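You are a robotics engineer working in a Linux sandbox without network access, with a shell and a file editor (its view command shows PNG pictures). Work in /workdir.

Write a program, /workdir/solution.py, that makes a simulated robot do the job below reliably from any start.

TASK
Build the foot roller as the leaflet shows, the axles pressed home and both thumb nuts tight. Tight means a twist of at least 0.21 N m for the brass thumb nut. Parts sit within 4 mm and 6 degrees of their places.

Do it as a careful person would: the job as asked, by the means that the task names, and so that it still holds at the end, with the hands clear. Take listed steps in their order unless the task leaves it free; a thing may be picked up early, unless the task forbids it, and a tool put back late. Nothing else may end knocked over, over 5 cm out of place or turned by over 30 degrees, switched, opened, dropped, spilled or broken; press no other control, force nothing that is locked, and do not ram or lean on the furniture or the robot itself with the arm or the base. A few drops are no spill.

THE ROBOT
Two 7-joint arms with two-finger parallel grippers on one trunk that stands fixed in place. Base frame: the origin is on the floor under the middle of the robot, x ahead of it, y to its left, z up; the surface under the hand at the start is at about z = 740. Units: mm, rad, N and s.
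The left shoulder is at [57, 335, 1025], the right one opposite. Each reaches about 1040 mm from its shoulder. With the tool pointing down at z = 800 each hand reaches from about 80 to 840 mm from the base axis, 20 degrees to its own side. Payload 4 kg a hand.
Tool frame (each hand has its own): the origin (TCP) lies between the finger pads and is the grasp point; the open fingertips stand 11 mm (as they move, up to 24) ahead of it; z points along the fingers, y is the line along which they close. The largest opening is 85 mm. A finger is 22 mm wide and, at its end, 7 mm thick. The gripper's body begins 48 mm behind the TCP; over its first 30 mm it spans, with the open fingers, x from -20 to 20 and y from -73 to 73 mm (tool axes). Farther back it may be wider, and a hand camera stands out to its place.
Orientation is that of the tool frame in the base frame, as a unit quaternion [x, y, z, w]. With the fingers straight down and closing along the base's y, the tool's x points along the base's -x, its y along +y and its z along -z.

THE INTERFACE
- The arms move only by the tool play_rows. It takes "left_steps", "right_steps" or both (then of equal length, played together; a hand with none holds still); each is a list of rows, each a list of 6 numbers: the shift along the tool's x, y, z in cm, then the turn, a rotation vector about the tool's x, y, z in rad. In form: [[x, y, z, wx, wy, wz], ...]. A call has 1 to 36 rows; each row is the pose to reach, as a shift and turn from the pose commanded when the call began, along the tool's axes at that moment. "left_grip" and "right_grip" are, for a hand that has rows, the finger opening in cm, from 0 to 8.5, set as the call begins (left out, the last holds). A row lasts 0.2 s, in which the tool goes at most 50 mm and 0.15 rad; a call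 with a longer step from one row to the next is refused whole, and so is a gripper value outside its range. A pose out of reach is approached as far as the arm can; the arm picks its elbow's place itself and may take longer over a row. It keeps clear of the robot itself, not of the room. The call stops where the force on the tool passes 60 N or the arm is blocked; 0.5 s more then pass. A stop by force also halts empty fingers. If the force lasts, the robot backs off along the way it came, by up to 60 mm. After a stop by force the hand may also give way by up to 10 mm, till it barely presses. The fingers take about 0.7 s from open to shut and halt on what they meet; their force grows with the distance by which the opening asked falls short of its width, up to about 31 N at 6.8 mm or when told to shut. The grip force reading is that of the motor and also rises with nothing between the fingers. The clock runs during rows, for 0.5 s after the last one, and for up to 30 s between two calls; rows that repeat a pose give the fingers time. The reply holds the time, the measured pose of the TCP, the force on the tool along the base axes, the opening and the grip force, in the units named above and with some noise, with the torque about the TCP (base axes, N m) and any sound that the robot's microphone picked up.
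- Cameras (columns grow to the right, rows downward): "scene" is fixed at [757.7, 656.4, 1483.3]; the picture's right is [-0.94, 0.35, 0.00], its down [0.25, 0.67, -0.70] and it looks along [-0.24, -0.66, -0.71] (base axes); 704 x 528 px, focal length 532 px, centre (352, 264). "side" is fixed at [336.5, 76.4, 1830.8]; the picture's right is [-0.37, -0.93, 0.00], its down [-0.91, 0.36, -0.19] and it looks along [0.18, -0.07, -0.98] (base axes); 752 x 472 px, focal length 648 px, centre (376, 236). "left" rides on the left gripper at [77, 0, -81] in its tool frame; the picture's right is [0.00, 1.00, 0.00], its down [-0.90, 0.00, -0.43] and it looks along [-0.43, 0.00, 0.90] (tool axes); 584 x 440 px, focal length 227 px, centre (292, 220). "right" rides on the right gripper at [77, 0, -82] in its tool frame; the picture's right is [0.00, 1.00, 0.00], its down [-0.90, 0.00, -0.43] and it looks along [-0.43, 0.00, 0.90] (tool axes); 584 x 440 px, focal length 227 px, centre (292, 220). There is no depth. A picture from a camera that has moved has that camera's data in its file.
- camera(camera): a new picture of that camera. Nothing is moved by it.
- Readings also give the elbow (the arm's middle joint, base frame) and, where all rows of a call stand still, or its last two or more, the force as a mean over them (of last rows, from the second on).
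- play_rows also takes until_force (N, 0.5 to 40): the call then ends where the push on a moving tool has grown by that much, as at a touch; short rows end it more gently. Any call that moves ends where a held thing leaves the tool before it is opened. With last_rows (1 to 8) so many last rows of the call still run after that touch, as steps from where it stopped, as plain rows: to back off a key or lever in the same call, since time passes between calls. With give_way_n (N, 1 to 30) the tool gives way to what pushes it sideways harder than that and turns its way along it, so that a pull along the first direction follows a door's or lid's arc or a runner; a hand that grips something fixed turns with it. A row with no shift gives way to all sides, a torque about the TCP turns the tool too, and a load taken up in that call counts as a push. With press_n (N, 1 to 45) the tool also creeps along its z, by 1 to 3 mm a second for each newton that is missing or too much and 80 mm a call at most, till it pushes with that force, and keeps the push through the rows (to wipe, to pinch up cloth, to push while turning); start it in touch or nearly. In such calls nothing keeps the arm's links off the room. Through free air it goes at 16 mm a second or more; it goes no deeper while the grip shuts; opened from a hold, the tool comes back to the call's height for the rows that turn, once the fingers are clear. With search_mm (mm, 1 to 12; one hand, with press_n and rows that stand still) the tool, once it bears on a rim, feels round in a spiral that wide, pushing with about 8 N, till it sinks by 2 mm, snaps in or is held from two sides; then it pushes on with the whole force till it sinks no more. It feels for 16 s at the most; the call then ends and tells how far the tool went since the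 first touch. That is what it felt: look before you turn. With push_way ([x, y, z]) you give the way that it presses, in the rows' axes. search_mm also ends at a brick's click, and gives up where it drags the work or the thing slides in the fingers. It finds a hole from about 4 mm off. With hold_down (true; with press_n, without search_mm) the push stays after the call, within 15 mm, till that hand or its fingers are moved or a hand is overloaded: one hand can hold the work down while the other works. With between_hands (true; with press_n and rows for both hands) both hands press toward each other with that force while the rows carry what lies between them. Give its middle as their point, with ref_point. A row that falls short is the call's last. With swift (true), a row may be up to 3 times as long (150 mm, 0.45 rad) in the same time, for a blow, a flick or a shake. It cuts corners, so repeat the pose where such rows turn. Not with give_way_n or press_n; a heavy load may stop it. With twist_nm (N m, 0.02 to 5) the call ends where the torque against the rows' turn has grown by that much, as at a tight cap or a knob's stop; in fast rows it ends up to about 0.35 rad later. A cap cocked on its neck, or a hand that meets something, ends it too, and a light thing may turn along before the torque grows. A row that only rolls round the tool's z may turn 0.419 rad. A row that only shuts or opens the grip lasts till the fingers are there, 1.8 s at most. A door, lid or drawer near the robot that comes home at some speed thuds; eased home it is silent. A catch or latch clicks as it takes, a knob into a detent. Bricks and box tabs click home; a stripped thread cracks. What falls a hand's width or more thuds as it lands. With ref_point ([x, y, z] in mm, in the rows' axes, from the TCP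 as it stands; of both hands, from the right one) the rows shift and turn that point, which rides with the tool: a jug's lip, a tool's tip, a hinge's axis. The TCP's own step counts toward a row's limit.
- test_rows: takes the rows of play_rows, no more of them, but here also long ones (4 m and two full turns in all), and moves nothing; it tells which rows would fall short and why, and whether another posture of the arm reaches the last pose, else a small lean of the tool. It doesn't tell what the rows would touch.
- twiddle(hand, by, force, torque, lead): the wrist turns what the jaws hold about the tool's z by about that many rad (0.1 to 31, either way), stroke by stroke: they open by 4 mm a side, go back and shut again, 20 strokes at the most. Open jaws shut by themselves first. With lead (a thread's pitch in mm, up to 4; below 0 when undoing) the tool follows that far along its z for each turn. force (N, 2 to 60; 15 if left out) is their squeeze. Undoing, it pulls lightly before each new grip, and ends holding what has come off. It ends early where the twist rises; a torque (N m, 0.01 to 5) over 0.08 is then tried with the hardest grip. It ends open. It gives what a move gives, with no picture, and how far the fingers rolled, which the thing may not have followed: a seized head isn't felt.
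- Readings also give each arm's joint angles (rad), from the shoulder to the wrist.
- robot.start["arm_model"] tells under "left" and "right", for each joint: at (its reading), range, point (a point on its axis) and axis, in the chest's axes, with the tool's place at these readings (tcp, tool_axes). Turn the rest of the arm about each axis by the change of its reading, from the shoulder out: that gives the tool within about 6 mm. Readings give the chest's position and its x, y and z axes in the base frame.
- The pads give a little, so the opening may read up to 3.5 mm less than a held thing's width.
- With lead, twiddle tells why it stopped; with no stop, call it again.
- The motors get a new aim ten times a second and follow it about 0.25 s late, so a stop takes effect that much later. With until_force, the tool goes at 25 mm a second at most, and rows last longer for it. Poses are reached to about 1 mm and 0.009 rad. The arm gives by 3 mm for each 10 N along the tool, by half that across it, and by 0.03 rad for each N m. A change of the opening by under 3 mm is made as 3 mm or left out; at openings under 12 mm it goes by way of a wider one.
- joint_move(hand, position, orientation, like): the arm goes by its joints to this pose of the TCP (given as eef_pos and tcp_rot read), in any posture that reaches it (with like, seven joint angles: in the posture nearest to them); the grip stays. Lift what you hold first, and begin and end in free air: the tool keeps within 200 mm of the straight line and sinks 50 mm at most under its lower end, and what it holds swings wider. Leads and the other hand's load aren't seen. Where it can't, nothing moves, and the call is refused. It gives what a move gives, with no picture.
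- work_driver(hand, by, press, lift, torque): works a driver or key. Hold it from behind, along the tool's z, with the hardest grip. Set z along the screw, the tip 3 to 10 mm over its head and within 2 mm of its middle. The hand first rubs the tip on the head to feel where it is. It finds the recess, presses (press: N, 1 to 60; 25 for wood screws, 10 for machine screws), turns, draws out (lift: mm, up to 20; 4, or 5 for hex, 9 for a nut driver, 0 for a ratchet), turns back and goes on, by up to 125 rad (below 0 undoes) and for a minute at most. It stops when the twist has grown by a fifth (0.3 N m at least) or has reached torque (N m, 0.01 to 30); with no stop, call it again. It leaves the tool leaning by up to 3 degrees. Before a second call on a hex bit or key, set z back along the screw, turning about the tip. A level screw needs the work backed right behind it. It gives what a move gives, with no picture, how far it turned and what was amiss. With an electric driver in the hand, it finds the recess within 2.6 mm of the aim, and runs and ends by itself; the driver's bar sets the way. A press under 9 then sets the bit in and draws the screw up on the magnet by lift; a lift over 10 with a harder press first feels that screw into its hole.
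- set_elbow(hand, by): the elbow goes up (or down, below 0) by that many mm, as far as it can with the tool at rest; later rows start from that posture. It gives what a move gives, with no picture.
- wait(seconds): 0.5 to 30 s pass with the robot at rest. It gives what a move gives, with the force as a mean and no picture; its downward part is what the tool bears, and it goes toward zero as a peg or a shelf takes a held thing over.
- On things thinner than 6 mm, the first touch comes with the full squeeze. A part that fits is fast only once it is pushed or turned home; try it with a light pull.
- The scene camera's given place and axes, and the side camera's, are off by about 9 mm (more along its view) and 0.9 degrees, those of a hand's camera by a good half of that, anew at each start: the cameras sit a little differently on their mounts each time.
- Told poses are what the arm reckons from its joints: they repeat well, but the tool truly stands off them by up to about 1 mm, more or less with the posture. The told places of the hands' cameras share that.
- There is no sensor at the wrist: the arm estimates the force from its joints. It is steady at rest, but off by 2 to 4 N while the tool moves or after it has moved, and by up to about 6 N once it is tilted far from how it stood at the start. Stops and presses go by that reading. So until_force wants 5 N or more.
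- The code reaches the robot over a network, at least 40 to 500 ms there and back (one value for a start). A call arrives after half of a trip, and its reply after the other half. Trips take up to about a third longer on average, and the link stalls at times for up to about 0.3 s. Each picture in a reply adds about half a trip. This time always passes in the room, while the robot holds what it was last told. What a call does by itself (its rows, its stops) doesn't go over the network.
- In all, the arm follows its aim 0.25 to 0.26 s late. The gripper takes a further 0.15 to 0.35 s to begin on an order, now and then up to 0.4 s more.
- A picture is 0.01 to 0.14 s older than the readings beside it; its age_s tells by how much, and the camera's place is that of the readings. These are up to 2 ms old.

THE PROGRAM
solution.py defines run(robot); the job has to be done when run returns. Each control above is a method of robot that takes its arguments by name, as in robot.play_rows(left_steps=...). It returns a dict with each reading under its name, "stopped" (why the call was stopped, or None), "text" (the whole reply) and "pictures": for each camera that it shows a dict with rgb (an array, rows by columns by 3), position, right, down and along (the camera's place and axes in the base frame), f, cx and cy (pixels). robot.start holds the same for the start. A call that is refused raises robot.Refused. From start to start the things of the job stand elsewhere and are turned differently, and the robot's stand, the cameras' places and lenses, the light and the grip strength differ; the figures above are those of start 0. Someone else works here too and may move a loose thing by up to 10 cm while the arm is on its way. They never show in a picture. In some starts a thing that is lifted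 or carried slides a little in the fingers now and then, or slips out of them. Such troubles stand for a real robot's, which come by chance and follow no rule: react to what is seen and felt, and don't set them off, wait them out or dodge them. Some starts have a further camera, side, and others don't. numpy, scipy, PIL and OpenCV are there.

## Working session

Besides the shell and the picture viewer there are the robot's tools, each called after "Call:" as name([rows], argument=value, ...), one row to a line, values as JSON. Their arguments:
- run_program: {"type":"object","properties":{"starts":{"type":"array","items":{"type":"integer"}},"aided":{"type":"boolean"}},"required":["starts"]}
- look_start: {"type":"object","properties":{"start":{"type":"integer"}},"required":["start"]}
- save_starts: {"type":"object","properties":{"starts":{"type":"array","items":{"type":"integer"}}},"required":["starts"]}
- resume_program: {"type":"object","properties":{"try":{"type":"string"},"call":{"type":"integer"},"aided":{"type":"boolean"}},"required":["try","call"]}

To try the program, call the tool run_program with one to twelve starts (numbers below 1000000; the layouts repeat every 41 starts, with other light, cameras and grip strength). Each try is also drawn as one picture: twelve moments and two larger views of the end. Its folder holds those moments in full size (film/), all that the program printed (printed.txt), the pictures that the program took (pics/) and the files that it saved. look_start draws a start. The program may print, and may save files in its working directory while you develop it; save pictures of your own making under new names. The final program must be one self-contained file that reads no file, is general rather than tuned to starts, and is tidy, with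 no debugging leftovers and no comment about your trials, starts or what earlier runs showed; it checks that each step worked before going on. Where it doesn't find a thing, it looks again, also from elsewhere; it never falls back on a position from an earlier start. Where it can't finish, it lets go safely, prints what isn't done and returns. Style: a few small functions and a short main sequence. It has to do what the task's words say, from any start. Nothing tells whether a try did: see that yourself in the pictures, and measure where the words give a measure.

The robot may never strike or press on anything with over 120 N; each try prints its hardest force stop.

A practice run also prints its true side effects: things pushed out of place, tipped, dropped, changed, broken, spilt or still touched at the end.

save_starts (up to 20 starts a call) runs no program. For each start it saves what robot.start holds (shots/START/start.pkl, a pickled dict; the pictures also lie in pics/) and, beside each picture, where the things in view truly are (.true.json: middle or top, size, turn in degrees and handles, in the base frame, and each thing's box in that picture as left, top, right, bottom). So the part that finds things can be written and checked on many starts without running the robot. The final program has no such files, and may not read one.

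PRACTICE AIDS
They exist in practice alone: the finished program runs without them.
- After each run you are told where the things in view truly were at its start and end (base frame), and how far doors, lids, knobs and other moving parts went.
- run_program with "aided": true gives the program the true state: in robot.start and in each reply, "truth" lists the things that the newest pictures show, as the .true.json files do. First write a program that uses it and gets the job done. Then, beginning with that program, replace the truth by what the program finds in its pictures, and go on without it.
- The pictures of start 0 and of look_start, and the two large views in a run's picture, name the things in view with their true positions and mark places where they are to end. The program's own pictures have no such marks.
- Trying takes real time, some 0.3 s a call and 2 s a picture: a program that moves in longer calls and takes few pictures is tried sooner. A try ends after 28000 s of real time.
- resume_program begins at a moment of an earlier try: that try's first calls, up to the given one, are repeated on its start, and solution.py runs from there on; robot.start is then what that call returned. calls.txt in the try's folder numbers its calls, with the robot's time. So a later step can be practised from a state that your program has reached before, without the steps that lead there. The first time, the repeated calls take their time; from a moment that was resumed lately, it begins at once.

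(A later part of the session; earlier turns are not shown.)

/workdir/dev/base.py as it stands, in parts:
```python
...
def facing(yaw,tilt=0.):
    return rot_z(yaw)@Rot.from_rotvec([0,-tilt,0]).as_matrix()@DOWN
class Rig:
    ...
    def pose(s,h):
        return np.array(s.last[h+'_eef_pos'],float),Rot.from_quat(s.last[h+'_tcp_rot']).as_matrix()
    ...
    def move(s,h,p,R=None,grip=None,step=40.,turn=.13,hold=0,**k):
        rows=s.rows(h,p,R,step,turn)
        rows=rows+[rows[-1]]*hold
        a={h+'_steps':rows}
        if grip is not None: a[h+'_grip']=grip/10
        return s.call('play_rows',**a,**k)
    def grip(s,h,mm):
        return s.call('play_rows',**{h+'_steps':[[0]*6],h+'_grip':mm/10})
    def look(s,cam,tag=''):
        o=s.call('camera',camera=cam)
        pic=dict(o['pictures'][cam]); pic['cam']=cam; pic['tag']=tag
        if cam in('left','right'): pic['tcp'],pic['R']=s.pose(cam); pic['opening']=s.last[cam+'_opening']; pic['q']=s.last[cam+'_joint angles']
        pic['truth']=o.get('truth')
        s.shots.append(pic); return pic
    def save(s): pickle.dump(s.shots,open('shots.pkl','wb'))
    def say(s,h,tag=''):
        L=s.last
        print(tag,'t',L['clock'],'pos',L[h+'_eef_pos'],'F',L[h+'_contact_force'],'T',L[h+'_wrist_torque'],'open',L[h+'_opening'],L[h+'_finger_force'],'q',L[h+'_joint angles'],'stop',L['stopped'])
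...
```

View /workdir/dev/maps0.jpg

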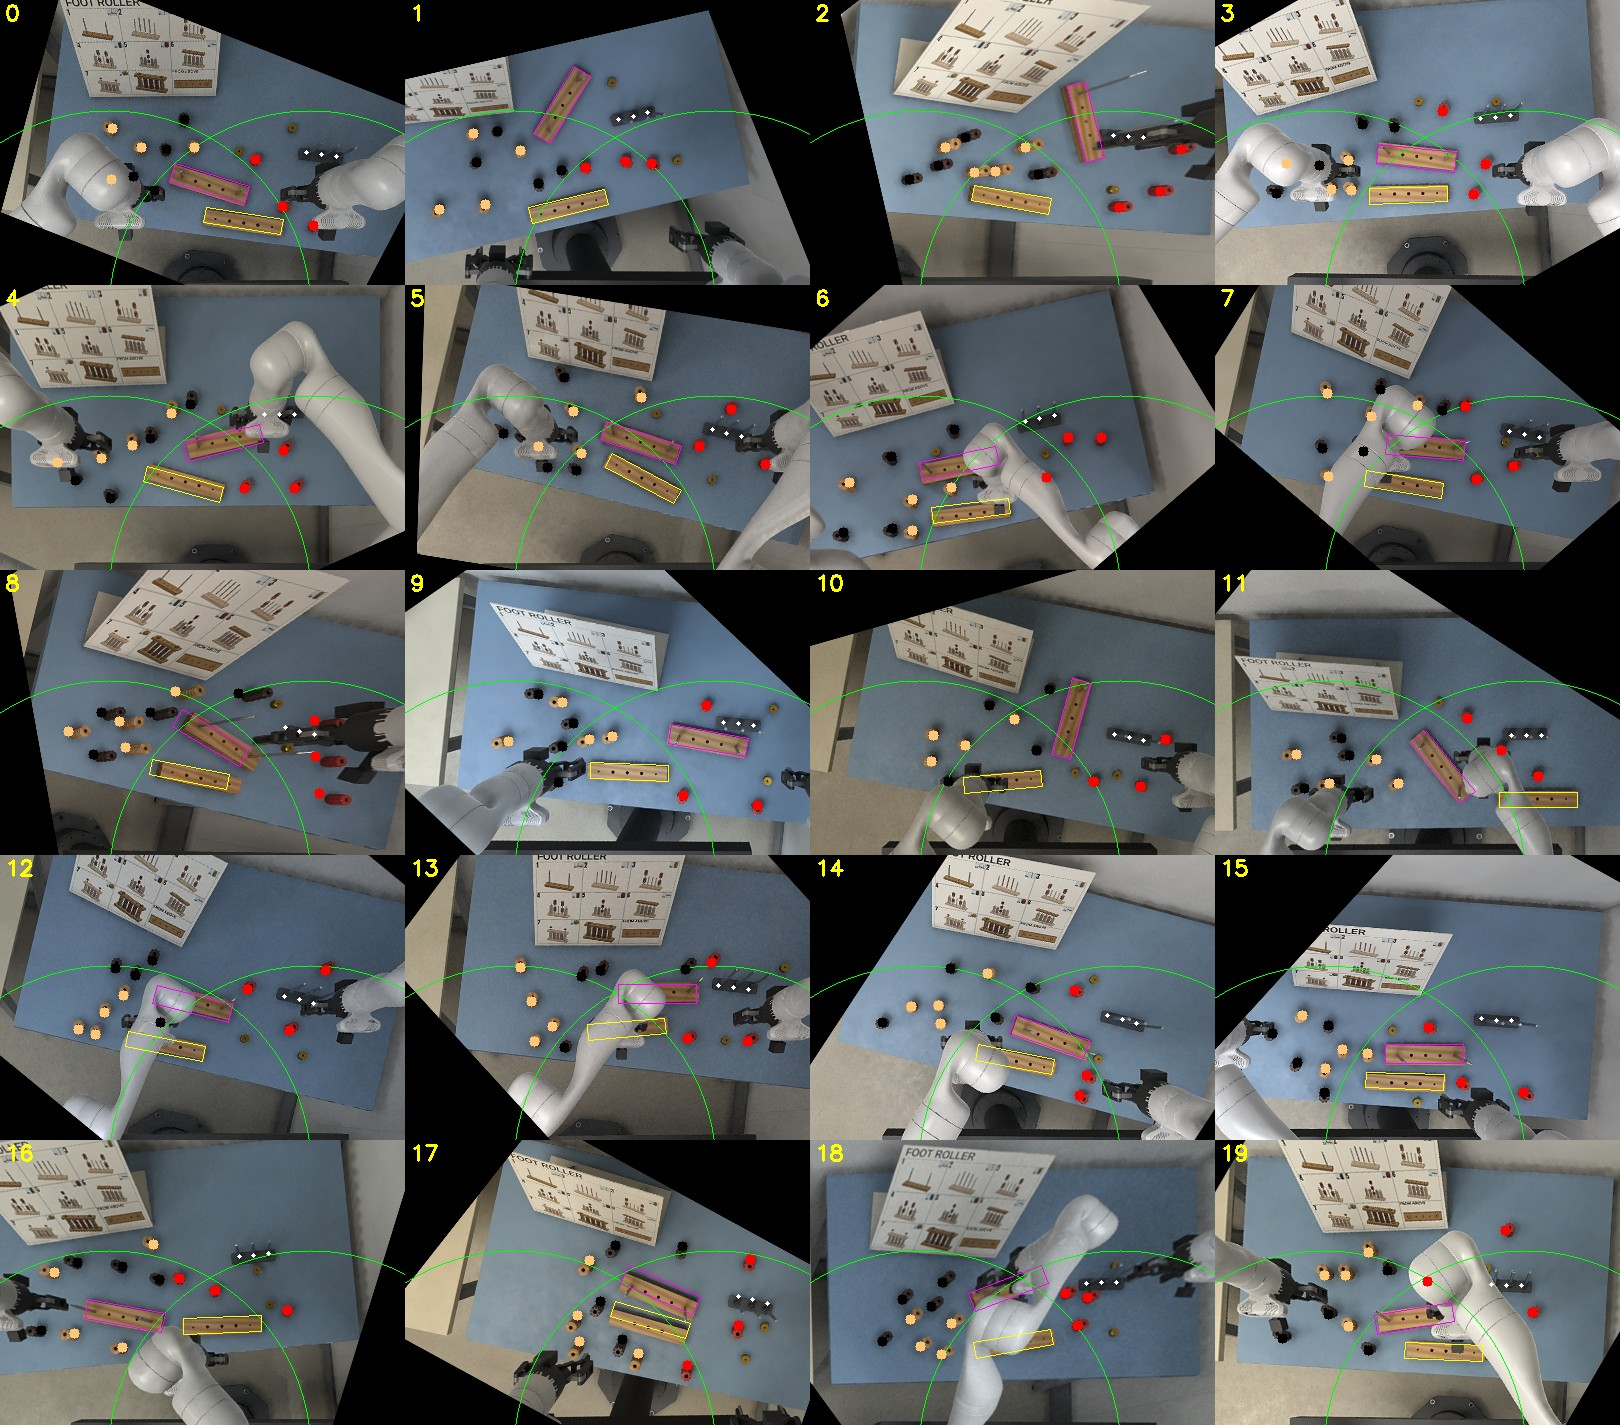

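View /workdir/dev/maps1.jpg

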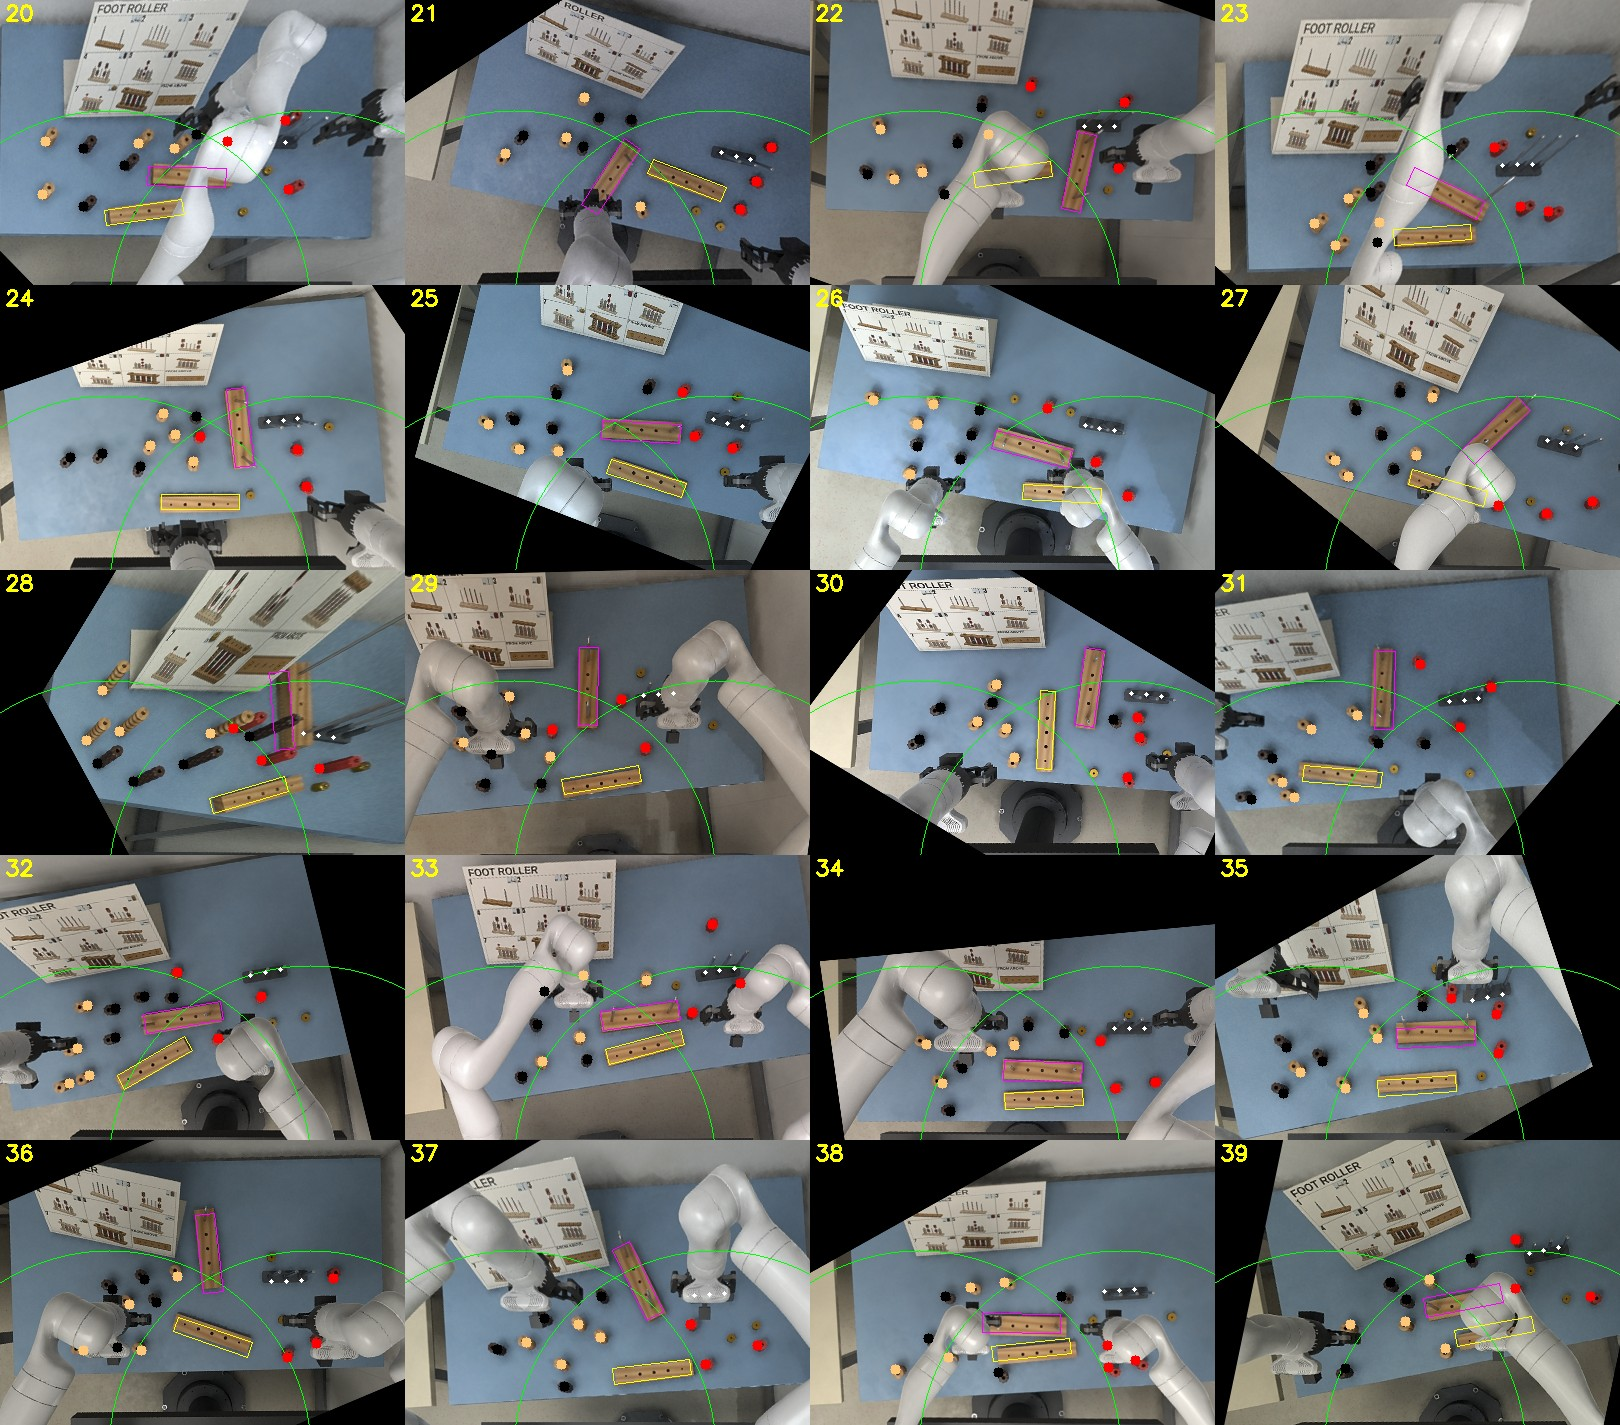

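```bash
cd /workdir; cat > dev/e3.py <<'E'
def run(robot):
    g=Rig(robot)
    a=np.radians(6); u=np.array([np.cos(a),np.sin(a),0]); R=facing(a,np.radians(30))
    c=np.array([721,2,765.])-118*u
    g.move('right',[450,-330,1050])
    g.move('left',c+[0,0,200]-30*u,R,grip=85); g.say('left')
    g.move('left',c+[0,0,60]-30*u,R,hold=1); g.look('left','pre')
    g.move('left',c,R,step=15,hold=1); g.say('left'); g.look('left','at')
    g.grip('left',0); g.say('left'); g.look('left','grip')
    g.move('left',c+[-40,-30,0],R,step=10,hold=1); g.say('left','drag'); g.look('left','drag')
    R2=facing(np.radians(-29),np.radians(30))
    g.move('left',c+[-60,-60,0],R2,step=10,turn=.05,hold=1); g.say('left','turn'); g.look('left','turn'); g.look('scene')
    g.grip('left',85)
    p,_=g.pose('left')
    g.move('left',p-80*R2[:,2]); g.move('left',[450,200,1050],facing(0))
    g.save()
E
cat dev/base.py dev/e3.py > solution.py
```

```text
(no output)
```

Call:
run_program(starts=[36], aided=true)

```text
start 36: the program ran to its end; ended at 22 s after 16 calls; force stops 0; side effects: none; picture: runs/005_start36/film.png
truly, at the start (base frame, mm): foot roller frame middle [721.0, 2.0, 817.0], turned -174.0 degrees; wooden side bar middle [443.0, -10.0, 748.0], turned -109.0 degrees; pale ribbed roller middle [399.0, 228.0, 767.0], turned 92.0 degrees; pale ribbed roller middle [400.0, 423.0, 767.0], turned 30.0 degrees; pale ribbed roller middle [646.0, 107.0, 767.0], turned -77.0 degrees; pale ribbed roller middle [551.0, 267.0, 767.0], turned -78.0 degrees; dark knobbed roller middle [634.0, 219.0, 767.0], turned 21.0 degrees; dark knobbed roller middle [410.0, 310.0, 767.0], turned -158.0 degrees; dark knobbed roller middle [603.0, 326.0, 767.0], turned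 90.0 degrees; dark knobbed roller middle [557.0, 178.0, 767.0], turned 70.0 degrees; red fluted roller middle [421.0, -354.0, 758.0], turned -110.0 degrees; red fluted roller middle [376.0, -259.0, 758.0], turned 161.0 degrees; red fluted roller middle [638.0, -411.0, 758.0], turned -114.0 degrees; steel axle middle [629.0, -204.0, 812.0], turned -179.0 degrees; steel axle middle [630.0, -254.0, 812.0], turned -179.0 degrees; steel axle middle [631.0, -304.0, 812.0], turned -179.0 degrees
truly, at the end (base frame, mm): foot roller frame middle [649.0, -129.0, 817.0], turned 151.0 degrees; wooden side bar middle [443.0, -10.0, 748.0], turned -109.0 degrees; pale ribbed roller middle [399.0, 228.0, 767.0], turned 92.0 degrees; pale ribbed roller middle [400.0, 423.0, 767.0], turned 30.0 degrees; pale ribbed roller middle [646.0, 107.0, 767.0], turned -77.0 degrees; pale ribbed roller middle [551.0, 267.0, 767.0], turned -78.0 degrees; dark knobbed roller middle [634.0, 219.0, 767.0], turned 21.0 degrees; dark knobbed roller middle [410.0, 310.0, 767.0], turned -158.0 degrees; dark knobbed roller middle [603.0, 326.0, 767.0], turned 90.0 degrees; dark knobbed roller middle [557.0, 178.0, 767.0], turned 70.0 degrees; red fluted roller middle [421.0, -354.0, 758.0], turned -110.0 degrees; red fluted roller middle [376.0, -259.0, 758.0], turned 161.0 degrees; red fluted roller middle [638.0, -411.0, 758.0], turned -114.0 degrees; steel axle middle [629.0, -204.0, 812.0], turned -179.0 degrees; steel axle middle [630.0, -254.0, 812.0], turned -179.0 degrees; steel axle middle [631.0, -304.0, 812.0], turned -179.0 degrees
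 t 3.4 pos [573.9, -12.9, 965.0] F [1.9, 2.9, -1.3] T [-0.27, 0.31, -0.09] open 85.3 0.0 q [0.527, 0.621, -0.428, 1.459, 0.855, 0.956, 1.731] stop None
 t 7.5 pos [603.1, -10.3, 764.3] F [1.0, 2.0, -0.4] T [-0.18, 0.27, -0.19] open 85.3 0.1 q [0.609, 0.935, -0.216, 1.552, 1.152, 0.597, 1.363] stop None
 t 9.9 pos [603.1, -9.8, 764.7] F [0.2, 1.2, -0.8] T [-0.22, -0.04, -0.09] open 64.1 34.7 q [0.611, 0.935, -0.215, 1.55, 1.148, 0.602, 1.361] stop None
drag t 12.2 pos [563.1, -40.5, 764.8] F [2.0, 1.9, 1.8] T [0.02, 0.6, -0.18] open 64.1 34.0 q [0.709, 0.925, -0.209, 1.58, 1.152, 0.634, 1.267] stop None
turn t 16.2 pos [543.6, -70.2, 764.6] F [1.0, 2.0, 0.9] T [-0.13, 0.47, -0.05] open 64.1 34.8 q [0.614, 0.864, -0.204, 1.749, 1.513, 0.251, 1.497] stop None
```

```bash
cd /workdir; cat > dev/base.py <<'E'
import numpy as np, cv2, pickle
from scipy.spatial.transform import Rotation as Rot

def rot_z(a): return Rot.from_rotvec([0,0,a]).as_matrix()
DOWN=np.diag([-1.,1.,-1.])
def facing(yaw,tilt=0.):
    return rot_z(yaw)@Rot.from_rotvec([0,-tilt,0]).as_matrix()@DOWN
D=np.radians
class Rig:
    def __init__(s,robot):
        s.r=robot; s.last=robot.start; s.shots=[]; s.ang={'left':[0,0],'right':[0,0]}
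    def pose(s,h):
        return np.array(s.last[h+'_eef_pos'],float),Rot.from_quat(s.last[h+'_tcp_rot']).as_matrix()
    def call(s,name,**k):
        out=getattr(s.r,name)(**k)
        if 'left_eef_pos' in out: s.last=out
        return out
    def move(s,h,p,yaw=None,tilt=None,grip=None,step=40.,turn=.12,hold=0,**k):
        y0,t0=s.ang[h]; yaw=y0 if yaw is None else yaw; tilt=t0 if tilt is None else tilt
        p=np.array(p,float); p0,R0=s.pose(h)
        if abs(yaw-y0)>2.6:
            s.move(h,(p+p0)/2,(yaw+y0)/2,(tilt+t0)/2,grip,step,turn); return s.move(h,p,yaw,tilt,None,step,turn,hold,**k)
        n=int(max(1,np.ceil(np.linalg.norm(p-p0)/step),np.ceil(np.hypot(yaw-y0,tilt-t0)/turn)))
        rows=[]
        for f in np.arange(1,n+1)/n:
            rows.append(list(np.r_[R0.T@(p-p0)*f/10,Rot.from_matrix(R0.T@facing(y0+f*(yaw-y0),t0+f*(tilt-t0))).as_rotvec()]))
        rows=rows+[rows[-1]]*hold
        a={h+'_steps':rows}
        if grip is not None: a[h+'_grip']=grip/10
        s.ang[h]=[yaw,tilt]; s.aim=p
        return s.call('play_rows',**a,**k)
    def grip(s,h,mm):
        return s.call('play_rows',**{h+'_steps':[[0]*6],h+'_grip':mm/10})
    def look(s,cam,tag=''):
        o=s.call('camera',camera=cam)
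        pic=dict(o['pictures'][cam]); pic['cam']=cam; pic['tag']=tag
        if cam in('left','right'): pic['tcp'],pic['R']=s.pose(cam); pic['opening']=s.last[cam+'_opening']; pic['q']=s.last[cam+'_joint angles']
        pic['truth']=o.get('truth')
        s.shots.append(pic); return pic
    def save(s): pickle.dump(s.shots,open('shots.pkl','wb'))
    def err(s,h):
        p,R=s.pose(h); return np.round(p-s.aim,1),np.round(Rot.from_matrix(R@facing(*s.ang[h]).T).as_rotvec(),3)
    def say(s,h,tag=''):
        L=s.last
        print(tag,'t',L['clock'],'pos',L[h+'_eef_pos'],'F',L[h+'_contact_force'],'T',L[h+'_wrist_torque'],'open',L[h+'_opening'],L[h+'_finger_force'],'q',L[h+'_joint angles'],'el',L[h+'_elbow'],'stop',L['stopped'])
CAM=np.array([77.,0,-81.5])
def cam_at(c,R): return np.array(c,float)-R@CAM
E
cat > dev/e4.py <<'E'
def run(robot):
    g=Rig(robot)
    T={t['name']:t for t in robot.start['truth']}
    bar=np.array(T['wooden side bar']['centre']); fr=np.array(T['foot roller frame']['centre'])
    g.move('right',[280,-350,1080],D(-10),hold=2)
    for h,sg in (('left',1),('right',-1)):
        for x,y,yaw in ((400,380,15),(630,330,0),(610,90,0),(400,90,0)):
            g.move(h,[x,y*sg,1040],D(yaw*sg),0,hold=2); e1=g.err(h); g.look(h,'survey'); g.call('wait',seconds=1.5); print(h,e1,g.err(h)); g.say(h)
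        c=np.array([bar[0],bar[1],0])
        for yaw,tilt,z,back in ((0,0,960,20),(0,-20,1000,0),(60,0,950,20),(120,0,980,20),(180,0,950,20),(180,-25,950,0),(180,-45,950,60),(240,0,950,20),(90,0,1040,20),(0,15,950,70)):
            a=D(yaw*sg)
            g.move(h,c+[-back*np.cos(a)*np.sign(tilt+.1),-back*np.sin(a)*np.sign(tilt+.1),z],a,D(tilt),hold=2); e1=g.err(h); g.look(h,'cal'); g.call('wait',seconds=1.); print(h,yaw,tilt,e1,g.err(h)); g.say(h)
        g.move(h,[280,350*sg,1080],D(10*sg),0,hold=2); g.say(h,'park')
    g.save()
E
cat dev/base.py dev/e4.py > solution.py
```

```text
(no output)
```

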